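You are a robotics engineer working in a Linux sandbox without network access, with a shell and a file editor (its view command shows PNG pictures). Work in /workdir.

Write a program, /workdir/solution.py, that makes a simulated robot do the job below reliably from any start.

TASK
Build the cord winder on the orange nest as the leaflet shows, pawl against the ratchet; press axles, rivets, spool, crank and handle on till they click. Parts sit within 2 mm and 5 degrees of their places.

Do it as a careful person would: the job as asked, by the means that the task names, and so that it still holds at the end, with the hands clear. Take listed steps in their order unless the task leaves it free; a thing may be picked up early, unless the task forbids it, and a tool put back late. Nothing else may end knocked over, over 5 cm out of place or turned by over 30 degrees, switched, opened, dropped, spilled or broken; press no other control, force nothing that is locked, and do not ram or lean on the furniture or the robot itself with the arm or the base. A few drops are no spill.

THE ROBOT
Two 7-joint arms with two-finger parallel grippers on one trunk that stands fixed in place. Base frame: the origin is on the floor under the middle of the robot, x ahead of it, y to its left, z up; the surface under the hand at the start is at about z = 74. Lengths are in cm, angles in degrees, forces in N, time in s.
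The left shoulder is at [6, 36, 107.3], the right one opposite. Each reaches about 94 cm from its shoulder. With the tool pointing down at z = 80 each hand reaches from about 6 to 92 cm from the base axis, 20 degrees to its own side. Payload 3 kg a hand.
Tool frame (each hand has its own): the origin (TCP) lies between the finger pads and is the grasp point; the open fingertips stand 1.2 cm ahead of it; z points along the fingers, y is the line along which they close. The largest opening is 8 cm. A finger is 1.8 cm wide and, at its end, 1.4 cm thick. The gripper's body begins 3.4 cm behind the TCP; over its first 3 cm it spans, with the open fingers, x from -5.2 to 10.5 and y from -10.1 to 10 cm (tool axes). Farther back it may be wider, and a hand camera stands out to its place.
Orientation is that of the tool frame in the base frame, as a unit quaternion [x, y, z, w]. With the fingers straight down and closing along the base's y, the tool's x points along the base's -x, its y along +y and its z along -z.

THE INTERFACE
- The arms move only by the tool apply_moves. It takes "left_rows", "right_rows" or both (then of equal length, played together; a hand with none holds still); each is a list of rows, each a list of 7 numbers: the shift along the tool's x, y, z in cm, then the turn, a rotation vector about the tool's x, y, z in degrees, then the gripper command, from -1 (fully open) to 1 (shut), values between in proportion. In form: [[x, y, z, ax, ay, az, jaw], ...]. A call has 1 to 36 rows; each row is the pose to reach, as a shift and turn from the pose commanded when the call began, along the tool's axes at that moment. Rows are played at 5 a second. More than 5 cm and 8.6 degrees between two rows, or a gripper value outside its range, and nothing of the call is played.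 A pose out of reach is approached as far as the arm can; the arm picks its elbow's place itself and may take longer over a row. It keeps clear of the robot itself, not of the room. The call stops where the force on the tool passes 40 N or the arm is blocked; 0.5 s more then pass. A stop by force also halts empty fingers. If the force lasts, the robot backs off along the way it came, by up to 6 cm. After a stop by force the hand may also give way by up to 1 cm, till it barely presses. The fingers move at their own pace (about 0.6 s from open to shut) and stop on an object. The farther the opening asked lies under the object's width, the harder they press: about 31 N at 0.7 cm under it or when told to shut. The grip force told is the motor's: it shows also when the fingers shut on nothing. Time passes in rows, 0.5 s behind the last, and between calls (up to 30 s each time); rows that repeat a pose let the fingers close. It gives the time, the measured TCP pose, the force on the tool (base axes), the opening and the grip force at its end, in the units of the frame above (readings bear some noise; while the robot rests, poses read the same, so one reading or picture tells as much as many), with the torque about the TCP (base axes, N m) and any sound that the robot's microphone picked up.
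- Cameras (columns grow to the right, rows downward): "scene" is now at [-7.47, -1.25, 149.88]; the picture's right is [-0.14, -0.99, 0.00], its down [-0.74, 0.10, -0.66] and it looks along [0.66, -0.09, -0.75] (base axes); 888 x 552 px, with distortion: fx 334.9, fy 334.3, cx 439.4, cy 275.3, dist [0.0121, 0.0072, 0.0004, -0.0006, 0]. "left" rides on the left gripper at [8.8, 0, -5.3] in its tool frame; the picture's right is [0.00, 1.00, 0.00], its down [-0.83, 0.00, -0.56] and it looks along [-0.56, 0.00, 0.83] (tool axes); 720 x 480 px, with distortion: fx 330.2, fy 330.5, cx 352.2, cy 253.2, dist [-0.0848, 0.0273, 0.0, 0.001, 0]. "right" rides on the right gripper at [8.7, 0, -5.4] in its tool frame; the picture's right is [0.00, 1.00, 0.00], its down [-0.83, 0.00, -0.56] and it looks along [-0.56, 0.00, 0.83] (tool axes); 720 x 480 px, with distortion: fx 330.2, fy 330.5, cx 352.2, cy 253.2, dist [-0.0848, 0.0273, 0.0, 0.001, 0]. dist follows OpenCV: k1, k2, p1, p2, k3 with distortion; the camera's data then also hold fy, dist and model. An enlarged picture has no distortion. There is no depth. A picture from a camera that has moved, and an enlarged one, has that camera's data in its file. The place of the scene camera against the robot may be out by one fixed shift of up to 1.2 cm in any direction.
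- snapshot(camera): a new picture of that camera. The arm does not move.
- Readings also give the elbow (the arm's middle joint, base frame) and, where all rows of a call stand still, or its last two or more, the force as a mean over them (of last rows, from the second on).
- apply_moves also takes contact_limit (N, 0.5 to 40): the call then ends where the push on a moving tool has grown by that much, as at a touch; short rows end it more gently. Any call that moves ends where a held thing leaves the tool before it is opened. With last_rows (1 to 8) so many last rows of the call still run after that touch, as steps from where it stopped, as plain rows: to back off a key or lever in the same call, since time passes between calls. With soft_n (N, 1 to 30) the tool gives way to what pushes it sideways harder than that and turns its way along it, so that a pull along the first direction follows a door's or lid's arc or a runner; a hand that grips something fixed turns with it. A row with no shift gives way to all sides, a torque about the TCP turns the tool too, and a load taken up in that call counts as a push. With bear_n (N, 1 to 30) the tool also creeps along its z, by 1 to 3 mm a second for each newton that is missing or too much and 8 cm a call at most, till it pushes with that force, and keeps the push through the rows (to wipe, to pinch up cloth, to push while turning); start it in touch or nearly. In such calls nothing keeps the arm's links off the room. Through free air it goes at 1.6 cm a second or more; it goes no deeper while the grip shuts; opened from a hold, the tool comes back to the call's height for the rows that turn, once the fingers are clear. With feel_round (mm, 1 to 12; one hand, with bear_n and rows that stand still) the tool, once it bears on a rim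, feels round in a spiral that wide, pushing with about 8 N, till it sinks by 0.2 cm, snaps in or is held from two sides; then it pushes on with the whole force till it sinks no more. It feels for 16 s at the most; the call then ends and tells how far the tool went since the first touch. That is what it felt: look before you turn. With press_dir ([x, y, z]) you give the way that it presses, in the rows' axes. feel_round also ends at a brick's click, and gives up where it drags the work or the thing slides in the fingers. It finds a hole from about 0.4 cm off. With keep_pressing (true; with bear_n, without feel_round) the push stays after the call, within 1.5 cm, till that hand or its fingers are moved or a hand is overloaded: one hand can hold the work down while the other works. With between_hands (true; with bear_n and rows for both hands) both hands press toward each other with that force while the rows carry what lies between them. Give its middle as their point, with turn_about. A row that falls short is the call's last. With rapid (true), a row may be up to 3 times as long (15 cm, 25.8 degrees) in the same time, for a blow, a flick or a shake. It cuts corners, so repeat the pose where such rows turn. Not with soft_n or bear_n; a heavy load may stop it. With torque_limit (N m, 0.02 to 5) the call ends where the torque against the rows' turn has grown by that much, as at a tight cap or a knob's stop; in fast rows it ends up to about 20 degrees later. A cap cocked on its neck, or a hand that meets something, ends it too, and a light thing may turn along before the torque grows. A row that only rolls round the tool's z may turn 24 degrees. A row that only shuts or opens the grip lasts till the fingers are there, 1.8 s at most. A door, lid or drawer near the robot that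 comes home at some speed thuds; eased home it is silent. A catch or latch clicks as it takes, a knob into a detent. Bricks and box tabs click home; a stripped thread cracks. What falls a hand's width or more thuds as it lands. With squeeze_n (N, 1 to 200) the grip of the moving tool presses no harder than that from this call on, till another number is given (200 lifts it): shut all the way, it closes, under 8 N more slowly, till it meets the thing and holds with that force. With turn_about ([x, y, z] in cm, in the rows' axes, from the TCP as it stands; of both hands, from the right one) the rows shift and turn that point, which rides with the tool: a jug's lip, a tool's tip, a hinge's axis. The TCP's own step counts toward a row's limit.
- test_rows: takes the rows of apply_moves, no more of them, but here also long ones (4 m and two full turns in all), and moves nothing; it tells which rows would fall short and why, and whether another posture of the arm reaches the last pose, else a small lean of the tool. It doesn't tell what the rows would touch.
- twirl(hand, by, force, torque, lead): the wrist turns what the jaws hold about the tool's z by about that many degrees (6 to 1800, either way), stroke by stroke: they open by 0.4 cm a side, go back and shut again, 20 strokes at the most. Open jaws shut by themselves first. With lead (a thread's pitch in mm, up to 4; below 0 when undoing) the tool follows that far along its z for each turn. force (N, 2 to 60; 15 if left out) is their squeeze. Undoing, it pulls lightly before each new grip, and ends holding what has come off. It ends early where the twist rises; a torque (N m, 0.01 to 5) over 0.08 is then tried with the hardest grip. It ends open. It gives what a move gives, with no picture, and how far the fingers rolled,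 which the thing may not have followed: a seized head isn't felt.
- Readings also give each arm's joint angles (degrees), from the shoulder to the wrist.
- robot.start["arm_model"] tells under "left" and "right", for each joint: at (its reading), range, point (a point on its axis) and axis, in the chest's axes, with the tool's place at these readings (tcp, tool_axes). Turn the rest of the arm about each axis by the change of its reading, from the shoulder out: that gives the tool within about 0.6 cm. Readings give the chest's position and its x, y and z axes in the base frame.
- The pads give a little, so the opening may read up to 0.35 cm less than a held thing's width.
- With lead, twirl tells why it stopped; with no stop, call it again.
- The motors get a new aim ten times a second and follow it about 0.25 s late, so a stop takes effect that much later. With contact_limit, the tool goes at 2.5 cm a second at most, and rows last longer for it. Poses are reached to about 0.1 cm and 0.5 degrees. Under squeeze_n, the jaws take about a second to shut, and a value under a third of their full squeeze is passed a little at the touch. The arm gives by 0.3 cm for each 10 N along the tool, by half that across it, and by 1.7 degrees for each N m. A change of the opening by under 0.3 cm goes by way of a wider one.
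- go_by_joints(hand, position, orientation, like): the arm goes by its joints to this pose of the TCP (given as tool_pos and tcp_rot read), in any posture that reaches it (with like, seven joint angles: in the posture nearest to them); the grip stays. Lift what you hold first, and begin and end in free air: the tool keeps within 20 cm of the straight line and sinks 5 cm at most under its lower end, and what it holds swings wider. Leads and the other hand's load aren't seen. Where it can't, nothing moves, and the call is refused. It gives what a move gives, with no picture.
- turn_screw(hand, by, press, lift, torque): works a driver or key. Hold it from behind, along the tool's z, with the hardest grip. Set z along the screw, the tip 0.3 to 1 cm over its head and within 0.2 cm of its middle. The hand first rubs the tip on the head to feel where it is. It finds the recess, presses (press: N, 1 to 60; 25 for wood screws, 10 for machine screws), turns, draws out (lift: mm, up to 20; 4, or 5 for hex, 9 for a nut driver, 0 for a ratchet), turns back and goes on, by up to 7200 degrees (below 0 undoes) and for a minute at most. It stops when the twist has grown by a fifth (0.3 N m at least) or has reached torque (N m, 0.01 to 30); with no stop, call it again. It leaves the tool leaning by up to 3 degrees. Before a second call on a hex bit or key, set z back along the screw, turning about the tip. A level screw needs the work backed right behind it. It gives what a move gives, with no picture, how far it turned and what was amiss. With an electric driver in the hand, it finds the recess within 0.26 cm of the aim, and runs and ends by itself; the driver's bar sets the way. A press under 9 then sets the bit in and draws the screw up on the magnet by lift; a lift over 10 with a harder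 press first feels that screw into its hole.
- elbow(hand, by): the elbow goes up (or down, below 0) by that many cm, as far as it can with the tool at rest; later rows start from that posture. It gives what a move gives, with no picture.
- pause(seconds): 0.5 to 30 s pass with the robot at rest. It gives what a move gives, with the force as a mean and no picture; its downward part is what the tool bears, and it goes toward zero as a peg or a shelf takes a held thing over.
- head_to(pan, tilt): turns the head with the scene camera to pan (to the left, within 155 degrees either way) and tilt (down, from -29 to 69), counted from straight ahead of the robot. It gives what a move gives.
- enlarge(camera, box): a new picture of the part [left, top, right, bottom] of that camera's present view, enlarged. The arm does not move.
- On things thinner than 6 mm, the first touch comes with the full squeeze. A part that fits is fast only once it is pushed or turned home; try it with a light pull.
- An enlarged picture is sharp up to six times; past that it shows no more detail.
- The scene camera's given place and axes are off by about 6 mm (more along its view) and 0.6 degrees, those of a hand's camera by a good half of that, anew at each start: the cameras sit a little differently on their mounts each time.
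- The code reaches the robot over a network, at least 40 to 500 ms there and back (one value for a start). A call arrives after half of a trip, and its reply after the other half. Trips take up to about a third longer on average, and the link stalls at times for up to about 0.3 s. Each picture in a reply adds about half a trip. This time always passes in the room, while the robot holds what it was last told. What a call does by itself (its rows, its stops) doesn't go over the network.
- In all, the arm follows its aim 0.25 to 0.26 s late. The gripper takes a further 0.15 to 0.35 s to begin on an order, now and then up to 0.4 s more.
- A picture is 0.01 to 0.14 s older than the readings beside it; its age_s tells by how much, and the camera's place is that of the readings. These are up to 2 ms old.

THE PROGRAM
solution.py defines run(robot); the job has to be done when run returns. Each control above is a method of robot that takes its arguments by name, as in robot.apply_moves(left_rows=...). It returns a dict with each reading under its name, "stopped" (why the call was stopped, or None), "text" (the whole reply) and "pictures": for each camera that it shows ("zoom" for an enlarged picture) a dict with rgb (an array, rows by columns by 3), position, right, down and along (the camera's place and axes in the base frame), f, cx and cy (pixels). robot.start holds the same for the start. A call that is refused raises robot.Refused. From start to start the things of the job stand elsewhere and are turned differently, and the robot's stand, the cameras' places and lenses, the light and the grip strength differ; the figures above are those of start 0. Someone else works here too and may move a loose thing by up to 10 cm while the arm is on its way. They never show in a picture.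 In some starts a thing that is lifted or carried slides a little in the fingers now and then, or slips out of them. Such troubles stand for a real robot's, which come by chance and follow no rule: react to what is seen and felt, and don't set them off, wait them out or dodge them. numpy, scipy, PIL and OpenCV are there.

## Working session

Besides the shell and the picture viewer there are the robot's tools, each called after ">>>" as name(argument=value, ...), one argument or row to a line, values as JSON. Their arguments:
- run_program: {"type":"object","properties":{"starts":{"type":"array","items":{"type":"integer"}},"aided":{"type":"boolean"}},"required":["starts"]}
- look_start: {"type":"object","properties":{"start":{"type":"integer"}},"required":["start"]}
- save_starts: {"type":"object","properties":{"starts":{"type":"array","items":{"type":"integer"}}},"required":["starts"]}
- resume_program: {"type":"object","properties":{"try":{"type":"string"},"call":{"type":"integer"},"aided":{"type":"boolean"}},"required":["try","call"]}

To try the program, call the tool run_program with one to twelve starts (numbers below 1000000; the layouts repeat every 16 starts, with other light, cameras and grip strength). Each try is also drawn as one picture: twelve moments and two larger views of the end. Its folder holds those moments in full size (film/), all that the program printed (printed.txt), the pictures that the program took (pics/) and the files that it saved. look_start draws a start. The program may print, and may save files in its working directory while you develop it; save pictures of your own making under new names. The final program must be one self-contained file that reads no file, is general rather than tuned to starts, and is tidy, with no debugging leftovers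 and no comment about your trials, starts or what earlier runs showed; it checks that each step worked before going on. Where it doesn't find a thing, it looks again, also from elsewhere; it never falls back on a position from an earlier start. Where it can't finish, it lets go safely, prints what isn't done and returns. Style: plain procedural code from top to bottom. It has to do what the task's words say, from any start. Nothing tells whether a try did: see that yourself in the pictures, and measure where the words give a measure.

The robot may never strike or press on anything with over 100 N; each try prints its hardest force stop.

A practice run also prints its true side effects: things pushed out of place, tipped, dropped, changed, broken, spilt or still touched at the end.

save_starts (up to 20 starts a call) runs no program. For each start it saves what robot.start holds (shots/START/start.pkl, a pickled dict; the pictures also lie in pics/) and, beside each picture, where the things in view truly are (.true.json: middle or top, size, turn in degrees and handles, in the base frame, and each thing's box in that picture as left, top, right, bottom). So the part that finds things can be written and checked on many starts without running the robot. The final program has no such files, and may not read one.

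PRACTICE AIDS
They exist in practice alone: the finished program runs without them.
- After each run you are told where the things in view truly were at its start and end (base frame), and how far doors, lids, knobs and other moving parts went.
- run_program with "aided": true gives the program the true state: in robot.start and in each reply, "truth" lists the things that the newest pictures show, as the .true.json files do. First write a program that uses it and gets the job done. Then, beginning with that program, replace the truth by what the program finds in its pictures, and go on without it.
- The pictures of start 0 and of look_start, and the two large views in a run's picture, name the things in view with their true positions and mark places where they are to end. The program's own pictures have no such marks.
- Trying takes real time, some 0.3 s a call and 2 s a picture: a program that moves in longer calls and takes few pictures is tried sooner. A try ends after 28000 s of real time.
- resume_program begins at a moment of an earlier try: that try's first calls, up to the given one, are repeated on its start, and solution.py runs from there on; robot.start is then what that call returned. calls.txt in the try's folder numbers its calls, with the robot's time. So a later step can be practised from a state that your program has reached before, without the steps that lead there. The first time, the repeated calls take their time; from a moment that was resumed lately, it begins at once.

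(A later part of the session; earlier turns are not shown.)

```bash
cd /workdir && cat src/40_survey.py src/50_grips.py
```

```text
# ---------------------------------------------------------------- finding the parts

def lumps(views):
    """The points of each lump that all pictures agree to be like a part, largest first."""
    cell, heights = 0.2, np.arange(0.25, 9.5 if "change" in views[0] else 4.3, 0.4)
    pros, cons = np.zeros((2, len(heights), 331, 501), np.float32)
    for view in views:
        if view["like"].max() > 0:
            for layer, height in enumerate(heights):
                frame = W["nest"] @ shift(0, -3, height - PLATE)
                corners = np.float32([[0, 0], [500, 0], [0, 330], [500, 330]])
                toward = apply(inverse(view["T"]) @ frame, np.c_[corners[:3] * cell - [50, 33], np.zeros(3)])
                camera = np.array([[view["f"], 0, view["centre"][0]], [0, view["f"], view["centre"][1]], [0, 0, 1]])
                warp = camera @ np.c_[(toward[1] - toward[0]) / 500, (toward[2] - toward[0]) / 330, toward[0]]
                like = view["like"] if height > PLATE else view["like"] * view["open"]
                seen = cv2.warpPerspective(like, warp, (501, 331), flags=cv2.INTER_LINEAR | cv2.WARP_INVERSE_MAP)
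                pros[layer] += np.maximum(seen, 0)
                cons[layer] += np.maximum(-seen, 0)
    labels = ndimage.label((pros > 1.5) & (pros > min(4, len(views) / 2) * cons), np.ones((3, 3, 3)))[0]
    found = []
    for index, box in enumerate(ndimage.find_objects(labels)):
        layers, rows, columns = (np.argwhere(labels[box] == index + 1) + [axis.start for axis in box]).T
        points = apply(W["nest"], np.c_[columns * cell - 50, rows * cell - 36, heights[layers] - PLATE])
        if len(points) >= 6:
            found.append(points)
    return sorted(found, key=len, reverse=True)


def best_views(views, point, count=4):
    """The pictures that show a point best, from different sides."""
    chosen = []
    usable = [view for view in views if in_picture(view, project(view, point), 8)
              and sample(view["free"], project(view, point[None]))[0] > 0.5]

    def worth(view):
        ray = point - view["T"][:3, 3]
        apart = min([angle_between(ray, point - other["T"][:3, 3]) for other in chosen] + [45])
        return apart / 45 - np.linalg.norm(ray) / 40 - 0.5 * (angle_between(ray, -UP) < 15)

    while usable and len(chosen) < count:
        chosen.append(usable.pop(int(np.argmax([worth(view) for view in usable]))))
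    return chosen


def lacking(kind):
    return [part for part in W["parts"] if part["kind"] == kind and part["pose"] is None]


def identify(views, kinds, colour):
    """Gives the lumps of one colour to those parts of some kinds that have no known place."""
    kinds = [kind for kind in kinds if lacking(kind)]
    if not kinds:
        return
    for view in views:
        likeness(view, colour)
    wanted, places = [part for kind in kinds for part in lacking(kind)], []
    for points in lumps(views)[:sum(COUNT[kind] for kind in kinds) + 7]:
        point, volume = points.mean(0), len(points) * 0.016
        own, offers = best_views(views, point), {}
        for kind in kinds:
            least, most = VOLUME[kind]
            if least < volume < most and len(own) > 1:
                point[2] = level_under(point) + MIDDLE[kind][2] if kind in ("case", "cover") else points[:, 2].mean()
                near = patches(kind, point, own, 0.05 + 0.005 * SIZE[kind])
                offers[kind] = likeliest(kind, search(kind, point, near), near)
        if offers:
            kind = max(offers, key=lambda name: offers[name][0])
            places.append((offers[kind][0], apply(offers[kind][1], MIDDLE[kind]), offers))
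    places.sort(key=lambda place: -place[0])
    places = [offers for k, (_, middle, offers) in enumerate(places)
              if all(np.linalg.norm(middle - other) > 1 for _, other, _ in places[:k])]
    gains = np.array([[max(offers.get(part["kind"], [0])[0] - 0.4, 0) for offers in places] for part in wanted])
    for row, column in zip(*linear_sum_assignment(gains, maximize=True)):
        if gains[row, column] > 0:
            wanted[row]["score"], wanted[row]["pose"] = places[column][wanted[row]["kind"]]


def survey():
    """Pictures of the whole bench, from other places each time."""
    views, askew = [], (1, 0, -1)[W["searches"] % 3]
    for hand in SIDE:
        park(OTHER[hand])
        for ahead, aside, yaw, pitch in ((-20, 32, 0, 0), (-20, 10, 0, 0), (0, 10, 0, 0), (0, 32, 0, 0),
                                         (12, 32, 180, -12), (12, 10, 180, -12), (-6, 10, 180, -12), (-6, 32, 180, -12)):
            T = tool_frame(W["nest"][:3, 3] + [ahead - 3 * askew, aside * SIDE[hand], 22], (12 * askew - yaw) * SIDE[hand], pitch)
            while not reachable(hand, T, 2) and T[0, 3] > 40:
                T[0, 3] -= 1
            views.append(look(hand, T))
    return views


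def find_parts(views):
    for kinds, colour in ((["blue"], "blue"), (["green"], "green"), (["yellow", "spacer"], "yellow"),
                          (["handle"], "red"), (["case"], "plain"), (["spool"], "spool"), (["cover"], "clear"),
                          (["crank", "pawl", "rivet", "axle"], "plain")):
        identify(views, kinds, colour)


VOLUME = {"case": (30, 400), "cover": (60, 900), "blue": (5, 80), "green": (4, 60), "yellow": (5, 60), "spacer": (0.09, 5),
          "spool": (10, 120), "handle": (1, 20), "crank": (1.5, 40), "pawl": (0.2, 9), "rivet": (0.09, 6), "axle": (0.09, 6)}


# ---------------------------------------------------------------- ways to hold a part

# Where the pads can bear on each part: the place of an upright line, the width there, the line's ends, the yaws.
ANY = range(0, 360, 15)
SECTIONS = {
    "case": [((x, 0), 5.8, 0, 0.95, (0, 180)) for x in (-3, 0, 3)] + [(at, 1.0, 1.2, 3.3, ANY) for at in POSTS],
    "cover": [((x, 0), 5.8, 0, 2.7, (0, 180)) for x in (-6, -3, 0, 3, 6)],
    "axle": [((0, 0), 0.6, 0.9, 3.25, ANY), ((0, 0), 1.1, 0.7, 0.85, ANY)],
    "rivet": [((0, 0), 1.28, 1.0, 1.75, ANY), ((0, 0), 0.44, 0.1, 1.0, ANY)],
    "blue": [((0, 0), 1.4, 0.6, 3.6, ANY), ((0, 0), 4.76, 0.15, 0.45, ANY)],
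    "yellow": [((0, 0), 1.4, 1.3, 3.6, ANY), ((0, 0), 3.56, 0.15, 0.45, ANY)],
    "green": [((0, 0), 4.18, 0.75, 1.25, ANY), ((0, 0), 2.08, 0.05, 0.7, ANY)],
    "pawl": [((0, 0), 1.3, 0, 1.3, ANY)],
    "spacer": [((0, 0), 1.2, 0, 0.8, ANY)],
    "crank": [((0, 0), 2.16, 0, 1.6, ANY), ((0, -1.25), 4.66, 1.1, 1.6, (0, 8, -8, 180, 188, 172)),
              (CRANK_PIN, 0.56, 1.9, 2.6, ANY)],
    "spool": [((0, 0), 4.4, 0, 2.5, ANY)],
    "handle": [((0, 0), 1.8, 0, 2.2, ANY)],
}
TURN_STEP = {"blue": PITCH["blue"], "green": PITCH["green"], "yellow": 180, "case": 360, "cover": 360, "pawl": 360, "crank": 360}
TOPPLES_AT = {"axle": 0, "rivet": 0, "spacer": 40, "crank": 30, "pawl": 20, "handle": 20, "case": 20, "cover": 20}


def spins(angles):
    return np.array([spin(angle) for angle in angles])


def inside_pad(x, z):
    """How far points lie within the outline of a pad."""
    return 0.45 - np.hypot(np.maximum(abs(x) - 0.45, 0), np.maximum(abs(z - 0.15) - 0.6, 0))


@cache
def grips_of(kind):
    """The ways to hold a part; "G" holds poses of the tool in the frame of the part, one for each yaw."""
    grips = []
    for at, width, low, high, yaws in SECTIONS[kind]:
        axis, round_it = np.outer(np.linspace(low, high, 20), UP), shift(*at, 0) @ spins(yaws)
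        main = np.hypot(*at) < (4 if width > 5 else 1)
        for lean in range(-180, 180, 15) if SIZE[kind] < 5 else range(-45, 46, 15):
            for depth in (0.75,) if lean % 180 == 0 else (0.3, 0.75, 0.95):
                for height in np.arange(low - 0.9, high + 0.9, 0.1 if lean % 90 == 0 else 0.2):
                    G = tool_frame([0, 0, height], 0, lean) @ shift(0, 0, -depth)
                    x, _, z = apply(inverse(G), axis).T
                    length = np.clip(inside_pad(x, z) / 0.4, 0, 1).mean() * (high - low)
                    if length > min(0.25, 0.8 * (high - low)):
                        cost = 0.5 / min(length, 1.4) + 0.1 * np.hypot(*at) + 0.05 * abs(z.mean() - 0.3) + 0.2 * abs(x.mean())
                        grips.append({"G": round_it @ G, "width": width, "cost": min(cost, 1.8 + cost / 9),
                                      "firm": main and length > 0.3})
    for yaw, roll, depth in product((-90, 90), (84, 90, 96), (0.75, 0.85, 0.95)) if kind in SLIM else ():
        G = shift(0, 0, HEIGHT[kind] / 2) @ turn([0, roll, 0]) @ tool_frame([0, 0, depth], yaw)
        grips.append({"G": spins(ANY) @ G, "width": HEIGHT[kind] + 0.04, "cost": 2 + depth, "firm": False})
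    return grips


def fits_hand(kind, grip):
    """For each yaw of a grip, whether only the pads touch the part."""
    if "fits" not in grip:
        frames = np.linalg.inv(grip["G"][:1] if kind in ROUND else grip["G"])
        x, y, z = apply(frames, SKIN[kind][::1 + len(SKIN[kind]) // 2500]).transpose(2, 0, 1)
        beyond = abs(y) - grip["width"] / 2
        pads = (inside_pad(x, np.maximum(z, 0)) > -0.13) & (beyond > 0.04 + 0.26 * (z < -1)) & (beyond < 3)
        grip["fits"] = np.broadcast_to(~pads.any(1) & (z.min(1) > -3.1), len(grip["G"]))
    return grip["fits"]


def lean_cost(T):
    """The cost of tool poses for leaning; no hand comes in flatter than 50 degrees."""
    return np.where(T[..., 2, 2] < -0.64, (np.degrees(np.arccos(np.clip(-T[..., 2, 2], -1, 1))) / 40) ** 2, np.inf)


def arm_cost(hand, T):
    """The cost of tool poses for a long reach and for a wrist wound far round."""
    spare, roll = np.minimum(reach_left(hand, T), reach_left(hand, shift(0, 0, 5) @ T)), abs(bearings(hand, T)[1] + 45)
    possible = (spare > 0.8) & (roll < 152) & ((T[..., 1, 3] - W["nest"][1, 3]) * SIDE[hand] > -20)
    return np.where(possible, 0.8 / np.maximum(spare, 0.1) + 0.3 * (roll / 150) ** 4, np.inf)


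def room_cost(T, openings, room):
    """The cost of a stack of tool poses for leaving the gripper little room."""
    cost = np.full(len(T), np.inf)
    own = np.vstack([side for opening in openings for side in fingers(FINGER_SKIN, opening)])
    left = np.flatnonzero(headroom(apply(T, BODY_SKIN), room[0.8]) > 0.4)
    left = left[headroom(apply(T[left] @ shift(0, 0, -1.5), own), room[0.1]) > 0.1]
    points = apply(T[left], own)
    for margin, price in ((0.1, 1.5), (0.2, 0.6), (0.4, 0.15), (0.8, 0)):
        over = headroom(points, room[margin])
        cost[left] = np.where(over > 0.08, np.minimum(cost[left], price + np.maximum(0.2 - over, 0) * 3), cost[left])
    return cost


def pick_costs(part, grip, room):
    """For each hand the cost of taking a part up at each yaw of a grip, and the openings on the way in."""
    T = part["pose"] @ grip["G"]
    arms = {hand: arm_cost(hand, T) + lean_cost(T) for hand in SIDE}
    cost, openings = np.full(len(T), np.inf), np.full(len(T), min(grip["width"] + 1.4, 8))
    left = np.flatnonzero((np.minimum(*arms.values()) < np.inf) & (abs(T[:, 2, 1]) < 0.6))
    if len(left):
        cost[left] = room_cost(T[left], (grip["width"], openings[0]), room)
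        left = left[cost[left] > 0.4]
        narrow = room_cost(T[left], (grip["width"], grip["width"] + 0.6), room) + 0.4
        openings[left[narrow < cost[left]]] = grip["width"] + 0.6
        cost[left] = np.minimum(cost[left], narrow)
    if cost.min() < np.inf:
        cost[~fits_hand(part["kind"], grip)] = np.inf
    return {hand: grip["cost"] + cost + arms[hand] for hand in SIDE}, openings


def seat_costs(T, width, room):
    """For each hand the cost of a stack of tool poses in which a part is to be seated."""
    cost = room_cost(T, (width, width + 0.7), room) + 1.5 * lean_cost(T)
    return {hand: cost + arm_cost(hand, T) for hand in SIDE}


def best_over_turns(kind, costs):
    """The costs for the yaws of a grip, where the part may be turned on its seat."""
    if kind == "yellow":
        return np.minimum(costs, np.roll(costs, len(costs) // 2))
    return np.full(len(costs), costs.min()) if kind in ROUND else costs


def promising(part, further):
    """The grips of a part with the least that each can cost, the cheapest first."""
    ranked = [(grip["cost"] + lean_cost(part["pose"] @ grip["G"]).min() + further(grip), grip) for grip in grips_of(part["kind"])]
    return sorted([entry for entry in ranked if entry[0] < np.inf], key=lambda entry: entry[0])


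def plan_direct(part, seat, room):
    """The best way to take a part straight to its seat, or None."""
    best = {"cost": 4.5}
    for least, grip in promising(part, lambda grip: 1.5 * lean_cost(grip["G"][0]) if grip["firm"] else np.inf):
        if least >= best["cost"]:
            break
        picks, openings = pick_costs(part, grip, room)
        if min(costs.min() for costs in picks.values()) < best["cost"]:
            for hand, costs in seat_costs(seat @ grip["G"], grip["width"], room).items():
                costs = picks[hand] + best_over_turns(part["kind"], costs)
                k = costs.argmin()
                if costs[k] < best["cost"] and posture(hand, part["pose"] @ grip["G"][k]) is not None:
                    best = dict(grip, cost=costs[k], hand=hand, G=grip["G"][k], opening=openings[k])
    return best if "hand" in best else None


def free_spot(size, room):
    """The middle of a bare stretch of table that both hands reach."""
    bare = np.uint8(room[0.1][::3, ::3] < W["table"] + 0.05)
    space = cv2.distanceTransform(bare, cv2.DIST_L2, 3) * 0.3
    x, y = 20 + 0.3 * np.arange(bare.shape[0])[:, None], 0.3 * np.arange(bare.shape[1]) - 75
    nest = W["nest"][:3, 3]
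    away = np.hypot(x - nest[0] + 14, y - nest[1] / 2)
    worth = np.minimum(space - size, 4) - 0.06 * away - np.maximum(away - 14, 0) - 9 * (x - size < nest[0] - 30)
    row, column = np.unravel_index(worth.argmax(), worth.shape)
    return np.array([x[row, 0], y[column], W["table"]])


def release_pose(kind, G, width):
    """The cost and the tool pose over the table's origin for letting a part go so that it ends upright, if it can."""
    if kind == "spacer" and G[2, 2] > 0:
        G = turn([180, 0, 0]) @ G
    lean, best = angle_between(G[:3, 2], -UP), (np.inf, G)
    own = np.vstack(fingers(FINGER_SKIN, width + 1))
    for tilt in np.arange(0, lean + 9, 10):
        pose = blend(np.eye(4), swing(G[:3, 2], -UP), tilt / max(lean, 10))
        lowest = apply(pose, np.vstack(SHAPE[kind]))[:, 2].min()
        floor = min(lowest, apply(pose @ G, own)[:, 2].min() - 0.12, apply(pose @ G, BODY_SKIN)[:, 2].min() - 0.5)
        upright = tilt <= TOPPLES_AT.get(kind, 10) and lowest - floor < (0.01 if kind in ("axle", "rivet") else 0.4)
        cost = lean_cost(pose @ G) + min(tilt, 45) / 40 + 4 * (lowest - floor) + 6 * (not upright)
        best = min(best, (cost, shift(-apply(pose, MIDDLE[kind]) * [1, 1, 0] - floor * UP) @ pose @ G), key=lambda entry: entry[0])
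    return best


def release_costs(kind, G, width, room, spot):
    """The tool poses for letting a part go at a spot, and their costs for each hand."""
    cost, T = release_pose(kind, G, width)
    T = shift(spot) @ spins(ANY) @ T
    fits = headroom(apply(T @ inverse(G), SKIN[kind][::9]), room[0.4]) > -0.05
    if kind not in ROUND:
        cost = cost + (np.array([wrap(heading(pose) - heading(W["nest"])) for pose in T @ inverse(G)]) / 110) ** 2
    cost = np.where(fits, cost + room_cost(T, (width + 1,), room), np.inf)
    return T, {hand: cost + arm_cost(hand, T) for hand in SIDE}


def plan_shifting(part, room, bound):
    """The best way to take a part up and to set it down in a free place, or None."""
    kind, best = part["kind"], {"cost": bound}
    spot = free_spot(SIZE[kind], room)
    for least, grip in promising(part, lambda grip: 0):
        if least >= best["cost"]:
            break
        if least + release_pose(kind, grip["G"][0], grip["width"])[0] < best["cost"]:
            picks, openings = pick_costs(part, grip, room)
            for hand, costs in picks.items():
                k = costs.argmin()
                if costs[k] < best["cost"]:
                    cost = costs[k] + release_costs(kind, grip["G"][k], grip["width"], room, spot)[1][hand].min()
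                    if cost < best["cost"] and posture(hand, part["pose"] @ grip["G"][k]) is not None:
                        best = dict(grip, cost=cost, hand=hand, G=grip["G"][k], opening=openings[k])
    return best if "hand" in best else None


# ---------------------------------------------------------------- from one hand to the other

@cache
def side_view_of_gripper():
    """A map of the distance from the gripper in the tool's x-z plane, in cells of 0.5 mm, and its outline."""
    solid = np.zeros((1200, 1200), np.uint8)
    for piece, margin in zip(FINGER + BODY, [0, 0, 0.1] + [0.2] * len(BODY)):
        grown = piece + margin * np.sign(piece - piece.mean(0))
        cv2.fillConvexPoly(solid, cv2.convexHull(np.int32(np.round(grown[:, [0, 2]] * 20 + 600))), 1)
    edge = (cv2.findContours(solid, cv2.RETR_LIST, cv2.CHAIN_APPROX_NONE)[0][0][:, 0] - 600) / 20
    edge = np.vstack([edge[edge[:, 1] > -1][::3], edge[edge[:, 1] <= -1][::14]])
    return cv2.distanceTransform(1 - solid, cv2.DIST_L2, 5) / 20, np.insert(edge, 1, 0, axis=1)


def taking_grips(kind, seat, room):
    """For each hand, the grips in which it could use a part that it is given: costs, tool poses and widths."""
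    rows = {hand: [] for hand in SIDE}
    for grip in grips_of(kind):
        if grip["firm"] and grip["G"][0, 2, 2] < -0.85 and grip["cost"] < 1.6 and fits_hand(kind, grip).any():
            standing = release_pose(kind, grip["G"][0], grip["width"])[0] + 2.5
            for hand, costs in seat_costs(seat @ grip["G"], grip["width"], room).items():
                costs = grip["cost"] + np.minimum(best_over_turns(kind, costs), standing)
                rows[hand] += [(cost, G, grip["width"]) for cost, G, fits in zip(costs, grip["G"], fits_hand(kind, grip)) if fits]
    return {hand: [np.array(column) for column in zip(*rows[hand])] for hand in SIDE}


def second_grip(G, takers, side_view):
    """The cost, tool pose and width of the best grip that leaves room for a gripper at G, with parallel fingers."""
    (costs, poses, widths), (distance, edge) = takers, side_view
    left = np.flatnonzero(abs(poses[:, :3, 1] @ G[:3, 1]) > 0.988)
    gaps = np.full(len(left), np.inf)
    for own, other in ((0, 0), (0, 3), (3, 0)):
        points = apply(shift(0, 0, own) @ inverse(G) @ poses[left] @ shift(0, 0, -other), edge)
        index = np.clip(np.int32(points * 20 + 600.5), 0, 1199)
        gaps = np.minimum(gaps, distance[index[..., 2], index[..., 0]].min(1))
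    costs = np.where(gaps > 0.2, costs[left] + 0.3 / np.clip(gaps, 0.1, 0.8), np.inf)
    return (costs.min(), poses[left[costs.argmin()]], widths[left[costs.argmin()]]) if len(left) else (np.inf, G, 0)


def plan_handover(part, seat, room):
    """The best way to take a part up so that the other hand can take it over, or None."""
    takers, side_view, best = taking_grips(part["kind"], seat, room), side_view_of_gripper(), {"cost": 10}
    floor = min(takers[hand][0].min() for hand in SIDE) + 0.37
    for least, grip in promising(part, lambda grip: floor):
        if least >= best["cost"]:
            break
        picks, openings = pick_costs(part, grip, room)
        for hand, costs in picks.items():
            k = costs.argmin()
            if costs[k] + floor < best["cost"]:
                cost = costs[k] + second_grip(grip["G"][k], takers[OTHER[hand]], side_view)[0]
                if cost < best["cost"] and posture(hand, part["pose"] @ grip["G"][k]) is not None:
                    best = dict(grip, cost=cost, hand=hand, G=grip["G"][k], opening=openings[k])
    return best if "hand" in best else None


def meeting_pose(hand, own, other, spot):
    """The pose of a part in which two hands can hold it in the given grips, each from its own side."""
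    apart, best = swing(other[:3, 2] - own[:3, 2], [0, SIDE[hand], 0]), (np.inf, None)
    for angle in range(0, 360, 15):
        pose = turn([0, angle, 0]) @ apart
        tools = np.array([pose @ own, pose @ other])
        if tools[:, 2, 2].max() < 0.2 and tools[:, 0, 2].min() > -0.2:
            lowest = apply(tools, gripper_skin(4))[..., 2].min()
            pose = shift(max(spot[0], 48), np.clip(spot[1], -8, 8), spot[2] + max(8 - lowest, 12)) @ pose
            joints = [posture(name, pose @ G @ shift(0, 0, -back), 14) for name, G in ((hand, own), (OTHER[hand], other))
                      for back in (0, 7)]
            if all(entry is not None for entry in joints):
                strain = sum(((entry[4] / 90) ** 2 + ((entry[6] + 45) / 120) ** 2) for entry in joints)
                best = min(best, (strain + pose[2, 3] / 5, pose), key=lambda entry: entry[0])
    if best[1] is None:
        raise Trouble("the hands cannot meet")
    return best[1]
```

```bash
cd /workdir && cat src/60_handling.py
```

```text
# ---------------------------------------------------------------- handling parts

def force(hand):
    return np.array(W["reply"].get(hand + "_mean force", W["reply"][hand + "_force"]))


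def creep(hand, T, step=0.5, limit=4.0, tries=0):
    """Takes a tool to a pose in short steps that make up for its lag; False where it meets something on the way."""
    free, lag = force(hand), np.zeros(3)
    for station in line(tool(hand), T, step) + [None] * tries:
        if station is None:
            if np.linalg.norm(tool(hand)[:3, 3] - T[:3, 3]) < 0.05:
                break
            station = T
        if play(hand, [shift(lag) @ station], contact_limit=limit)["stopped"] or np.linalg.norm(force(hand) - free) > limit + 1.5:
            return False
        lag += 0.4 * (station[:3, 3] - tool(hand)[:3, 3])
    return True


def sink(hand, T):
    """Lowers a tool toward a pose, giving way sideways, till it bears on something; tells how much too high it stays."""
    clicks = W["clicks"]
    for _ in range(40):
        push, gap = force(hand), tool(hand)[2, 3] - T[2, 3]
        log("   sink %.2f" % gap, np.round(tool(hand)[:2, 3] - T[:2, 3], 2), push, W["reply"].get("heard", ""))  #DBG
        if push[2] > 4 or W["clicks"] > clicks or gap < -0.5 or tool(hand)[2, 3] - W["aim"][hand][2, 3] > 0.65:
            break
        give = 0.015 * push[:2] * (abs(push[:2]) > 1)
        if play(hand, [shift(*give, -0.2) @ W["aim"][hand]] * 3)["stopped"]:
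            break
    return tool(hand)[2, 3] - T[2, 3]


def press(hand, newtons):
    play(hand, [W["aim"][hand]] * 8, bear_n=newtons, press_dir=(-tool(hand)[2, :3]).tolist())
    log("   press", newtons, np.round(tool(hand)[:3, 3], 2), force(hand), W["reply"].get("heard", ""))  #DBG


def ease(hand):
    """Takes the load off a tool that bears on something."""
    for _ in range(5):
        if np.linalg.norm(force(hand)) < 2.5:
            break
        play(hand, [shift(force(hand) * [0.012, 0.012, 0.035]) @ W["aim"][hand]] * 4)
        W["aim"][hand] = tool(hand)


def let_go(hand, opening):
    """Opens a gripper and draws it back."""
    part = held(hand)
    if part:
        part["pose"] = tool(hand) @ inverse(part["grip"])
        del part["hand"]
    set_jaws(hand, min(opening, 8))
    move(hand, tool(hand) @ shift(0, 0, -3.5), step=0.5)


def holds(hand, width):
    return width - 0.4 < width_of(hand) < width + 0.2


def centred(grip, planned):
    """A grip once the fingers have pushed the part into the middle."""
    return grip @ shift(0, (inverse(grip) @ planned)[1, 3], 0)


def on_nest(part):
    return (abs(apply(inverse(W["nest"]) @ part["pose"], SKIN[part["kind"]])) < [9.5, 4.4, 12]).all(1).any()


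def still_there(part, hand):
    """Whether a picture from where the hand is shows a part at its known place."""
    views = fine_patches(part, middle_of(part), [shoot(hand, middle_of(part), SIZE[part["kind"]] + 1)])
    log("still there", part["kind"], round(agreement(part["kind"], part["pose"], views), 2), round(crispness(part["kind"], part["pose"], views), 2))  #DBG
    return merit(part["kind"], part["pose"], views) > 0.25


def pick(part, plan):
    """Takes a part up as planned; where it does not come, the hand draws back."""
    hand, T = plan["hand"], part["pose"] @ plan["G"]
    log("PICK", part["kind"], hand, "cost", round(plan["cost"], 2), "w", plan["width"], "lean", round(angle_between(T[:3, 2], -UP)), "tip", np.round(apply(plan["G"], [0, 0, TIP]), 2))  #DBG
    park(OTHER[hand], go)
    go(hand, T @ shift(0, 0, -3.5))
    set_jaws(hand, plan["opening"])
    if not on_nest(part) and not still_there(part, hand):
        return
    if creep(hand, T, tries=3):
        set_jaws(hand, 0)
        if holds(hand, plan["width"]):
            grip = centred(inverse(part["pose"]) @ tool(hand), plan["G"])
            part.update(hand=hand, grip=grip, width=plan["width"], firm=plan["firm"], clicked=False, pushed=False)
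            part["lifts"] += 1
            ease(hand)
            move(hand, shift(0, 0, 4) @ W["aim"][hand], step=0.7)
            return
    let_go(hand, plan["opening"])


def show(part):
    """Pictures of a held part over the bare table, from both hands."""
    hand, room, size = part["hand"], relief(), SIZE[part["kind"]]
    yaw = (115 if part["width"] > 3 else 90) * SIDE[hand]
    T = tool_frame([0, 0, 0], -yaw)
    pose = T @ inverse(part["grip"])
    lowest = min(apply(pose, SKIN[part["kind"]])[:, 2].min(), -TIP)
    spot = free_spot(4, room)
    spot[:2] = max(spot[0], 40), np.clip(spot[1], -14, 14)
    T = hover(hand, shift(spot - apply(pose, MIDDLE[part["kind"]]) * [1, 1, 0] + (4 - lowest) * UP) @ T, room)
    point = apply(T @ inverse(part["grip"]), MIDDLE[part["kind"]])
    for distance in range(20, 40, 2):
        viewer = viewpoint(point, distance, yaw, 26)
        if gap_between(apply(viewer, gripper_skin(8)), apply(T, bulk(hand))) > 3.5 and reachable(OTHER[hand], viewer):
            break
    go(OTHER[hand], viewer, room)
    set_jaws(OTHER[hand], 8.0)
    wait()
    return [shoot(camera, point, size + 1.5) for camera in (hand, OTHER[hand])]


def coverage(kind, pose, views):
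    """The area of a shape in the pictures that looks like the part, less what does not; steel mirrors anything."""
    insides = [view["like"][paint(np.zeros(view["like"].shape, np.uint8), view, SHAPE[kind], pose, 1) > 0] for view in views]
    return sum(np.maximum(inside, -0.4 if kind == "axle" else -1).sum() for inside in insides) * views[0]["cell"] ** 2


def pose_in_hand(part, views):
    """The pose of a held part in some pictures, and how well they agree with it."""
    kind, T = part["kind"], views[0]["hands"][0][0]
    taken = T @ inverse(part["grip"])
    sliding = np.c_[T[:3, [0, 2]].T, np.zeros((2, 3))]
    if kind not in ROUND:
        sliding = np.vstack([sliding, np.r_[0, 0, 0, taken[:3, 2]], np.r_[T[:3, 1], 0, 0, 0]])
    swinging = np.vstack([sliding, np.r_[0, 0, 0, T[:3, 1]]]) if SIZE[kind] < 2.2 else np.eye(6)
    rough = patches(kind, apply(taken, MIDDLE[kind]), views, 0.02 + 0.008 * SIZE[kind], but=part)
    poses = [max((T @ shift(x, 0, z + 0.5) @ turn([0, angle, 0]) @ shift(0, 0, -0.5) @ inverse(part["grip"])
                  for x in np.arange(-0.6, 0.7, 0.2) for z in np.arange(-0.2, 1.7, 0.2)), key=lambda pose: coverage(kind, pose, rough))
             for angle in (0, -10, 10, -22, 22, -36, 36, -52, 52, -70, 70, 90)]
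    poses = [taken, poses[0]] * 2 + sorted(poses[1:], key=lambda pose: -coverage(kind, pose, rough))[:3]
    freedoms = [sliding] * 2 + [swinging] * 5
    poses = [fit(kind, pose, rough, (0.3, 0.2, 0.2), freedom, True) for pose, freedom in zip(poses, freedoms)]
    fine = fine_patches(part, apply(max(poses, key=lambda pose: coverage(kind, pose, rough)), MIDDLE[kind]), views)
    poses = [fit(kind, pose, fine, FINE, freedom, True) for pose, freedom in zip(poses, freedoms)]
    areas = np.array([coverage(kind, pose, rough) for pose in poses])
    swung = np.array([angle_between(pose[:3, 2], taken[:3, 2]) for pose in poses])
    x, _, z = np.array([(pose - taken)[:3] @ np.r_[MIDDLE[kind], 1] @ T[:3, :3] for pose in poses]).T
    doubts = np.interp(swung, [0, 0.2, 30], [0, 0.25, 0.3] if kind in SLIM else [0, 0.03, 0.12]) + 0.12 * abs(x) + 0.04 * abs(z) + 0.25 * np.maximum(-z, 0)
    pose = poses[np.argmax(areas / max(areas.max(), 0.5) + [crispness(kind, pose, fine) for pose in poses] - doubts)]
    log("swung", swung.round(1), areas.round(2), np.round([crispness(kind, pose, fine) for pose in poses], 2))  #DBG
    if kind in TOOTHED:
        pose = tooth_phase(kind, pose, fine)
    part["fine"] = fine  #DBG
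    return pose, (agreement(kind, pose, fine) + crispness(kind, pose, fine)) / 2


def examine(part):
    """Measures how a part lies in the fingers."""
    hand = part["hand"]
    views = show(part)
    pose, score = pose_in_hand(part, views)
    log_hand(part, pose, score, views)  #DBG
    if score > 0.35:
        part["grip"] = inverse(pose) @ views[0]["hands"][0][0]


def set_down(part):
    """Stands a held part on a free stretch of the table."""
    hand, room = part["hand"], relief()
    poses, costs = release_costs(part["kind"], part["grip"], part["width"], room, free_spot(SIZE[part["kind"]], room))
    T = poses[costs[hand].argmin()]
    log("SET DOWN", part["kind"], round(costs[hand].min(), 2), np.round(T[:3, 3], 1))  #DBG
    hover(hand, T, room)
    if creep(hand, shift(0, 0, 0.25) @ T, 0.8):
        creep(hand, shift(0, 0, -0.04) @ T, 0.1, 2)
    let_go(hand, part["width"] + 1)


def hand_over(part, seat):
    """Passes a part to the other hand in a grip that suits its seat, and tells whether there is such a grip."""
    hand, taker, room = part["hand"], OTHER[part["hand"]], relief()
    cost, G, width = second_grip(part["grip"], taking_grips(part["kind"], seat, room)[taker], side_view_of_gripper())
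    log("HANDOVER", part["kind"], round(cost, 2), width)  #DBG
    if cost == np.inf:
        return False
    pose = meeting_pose(hand, part["grip"], G, free_spot(2, room))
    go(hand, pose @ part["grip"], room)
    wait()
    T = tool(hand) @ inverse(part["grip"]) @ G
    go(taker, T @ shift(0, 0, -7), room)
    set_jaws(taker, width + 1.6)
    if holds(hand, part["width"]) and creep(taker, T, tries=3):
        set_jaws(taker, 0)
        if holds(taker, width):
            grip = centred(part["grip"] @ inverse(tool(hand)) @ tool(taker), G)
            part.update(hand=taker, grip=grip, width=width, firm=True)
    leaver = OTHER[part["hand"]]
    set_jaws(leaver, max(width, part["width"]) + 1.6)
    move(leaver, tool(leaver) @ shift(0, 0, -7), step=0.7)
    park(leaver, go)
    return True


def swung_cover(pose, end, length):
    """The pose of the cover after one of its ends has been pulled so far toward the robot."""
    pivot = pose @ shift(-4 * end, 0, 0)
    return pivot @ spin(-np.sign(pose[0, 1]) * end * np.degrees(length / 9.5)) @ inverse(pivot) @ pose


def plan_dragging(part):
    """The best way to hook the fingertips behind an end of the cover and to pull it away from the leaflet, or None."""
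    pose, room, without, best = part["pose"], relief(), relief(part), {"cost": np.inf}
    away = -np.sign(pose[0, 1]) * pose[:3, 1]
    near_side = SKIN["cover"][SKIN["cover"][:, 1] * pose[0, 1] < 0]
    for end in (-1, 1):
        edge = apply(pose, [5.5 * end, 0, HEIGHT["cover"]]) - 2.9 * away
        T = np.array([tool_frame(edge - away * behind, wrap(heading(pose) + 90, 180) + 180 * (pitch < 0), pitch)
                      @ shift(0, 0, depth - TIP) for pitch in (10, 14, 17, 20, 23, 26, -30, -38, -44)
                      for behind in (1.2, 1.45) for depth in (1.1, 0.8, 0.6)])
        costs = seat_costs(T, 0, room)
        for length in np.arange(0.5, 4.6, 0.5):
            if headroom(apply(swung_cover(pose, end, length), near_side), without[0.4]) < -0.3:
                break
            blocked = room_cost(shift(away * (length + 0.3)) @ T, (0,), without) == np.inf
            for hand in SIDE:
                costs[hand][blocked] = np.inf
                cost = costs[hand].min() - 2 * length + 0.5 * end * pose[:3, 0] @ W["board"][:3, 1]
                if length >= 2 and cost < best["cost"]:
                    best = dict(cost=cost, hand=hand, T=T[costs[hand].argmin()], end=end, length=length, away=away)
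    return best if "hand" in best else None


def drag(part, plan):
    """Pulls the cover as planned."""
    hand, T, away = plan["hand"], plan["T"], plan["away"]
    log("DRAG", plan["end"], plan["length"], hand, np.round(T[:3, 3], 1), np.round(T[:3, 2], 2))  #DBG
    park(OTHER[hand], go)
    go(hand, T @ shift(0, 0, -4))
    set_jaws(hand, 0)
    if creep(hand, T, tries=2):
        move(hand, shift(away * (plan["length"] + 0.3)) @ T, step=0.3, contact_limit=5)
        part["pose"] = swung_cover(part["pose"], plan["end"], max((tool(hand) - T)[:3, 3] @ away - 0.3, 0))
    move(hand, shift(-0.3 * away) @ tool(hand) @ shift(0, 0, -4), step=0.7)
```

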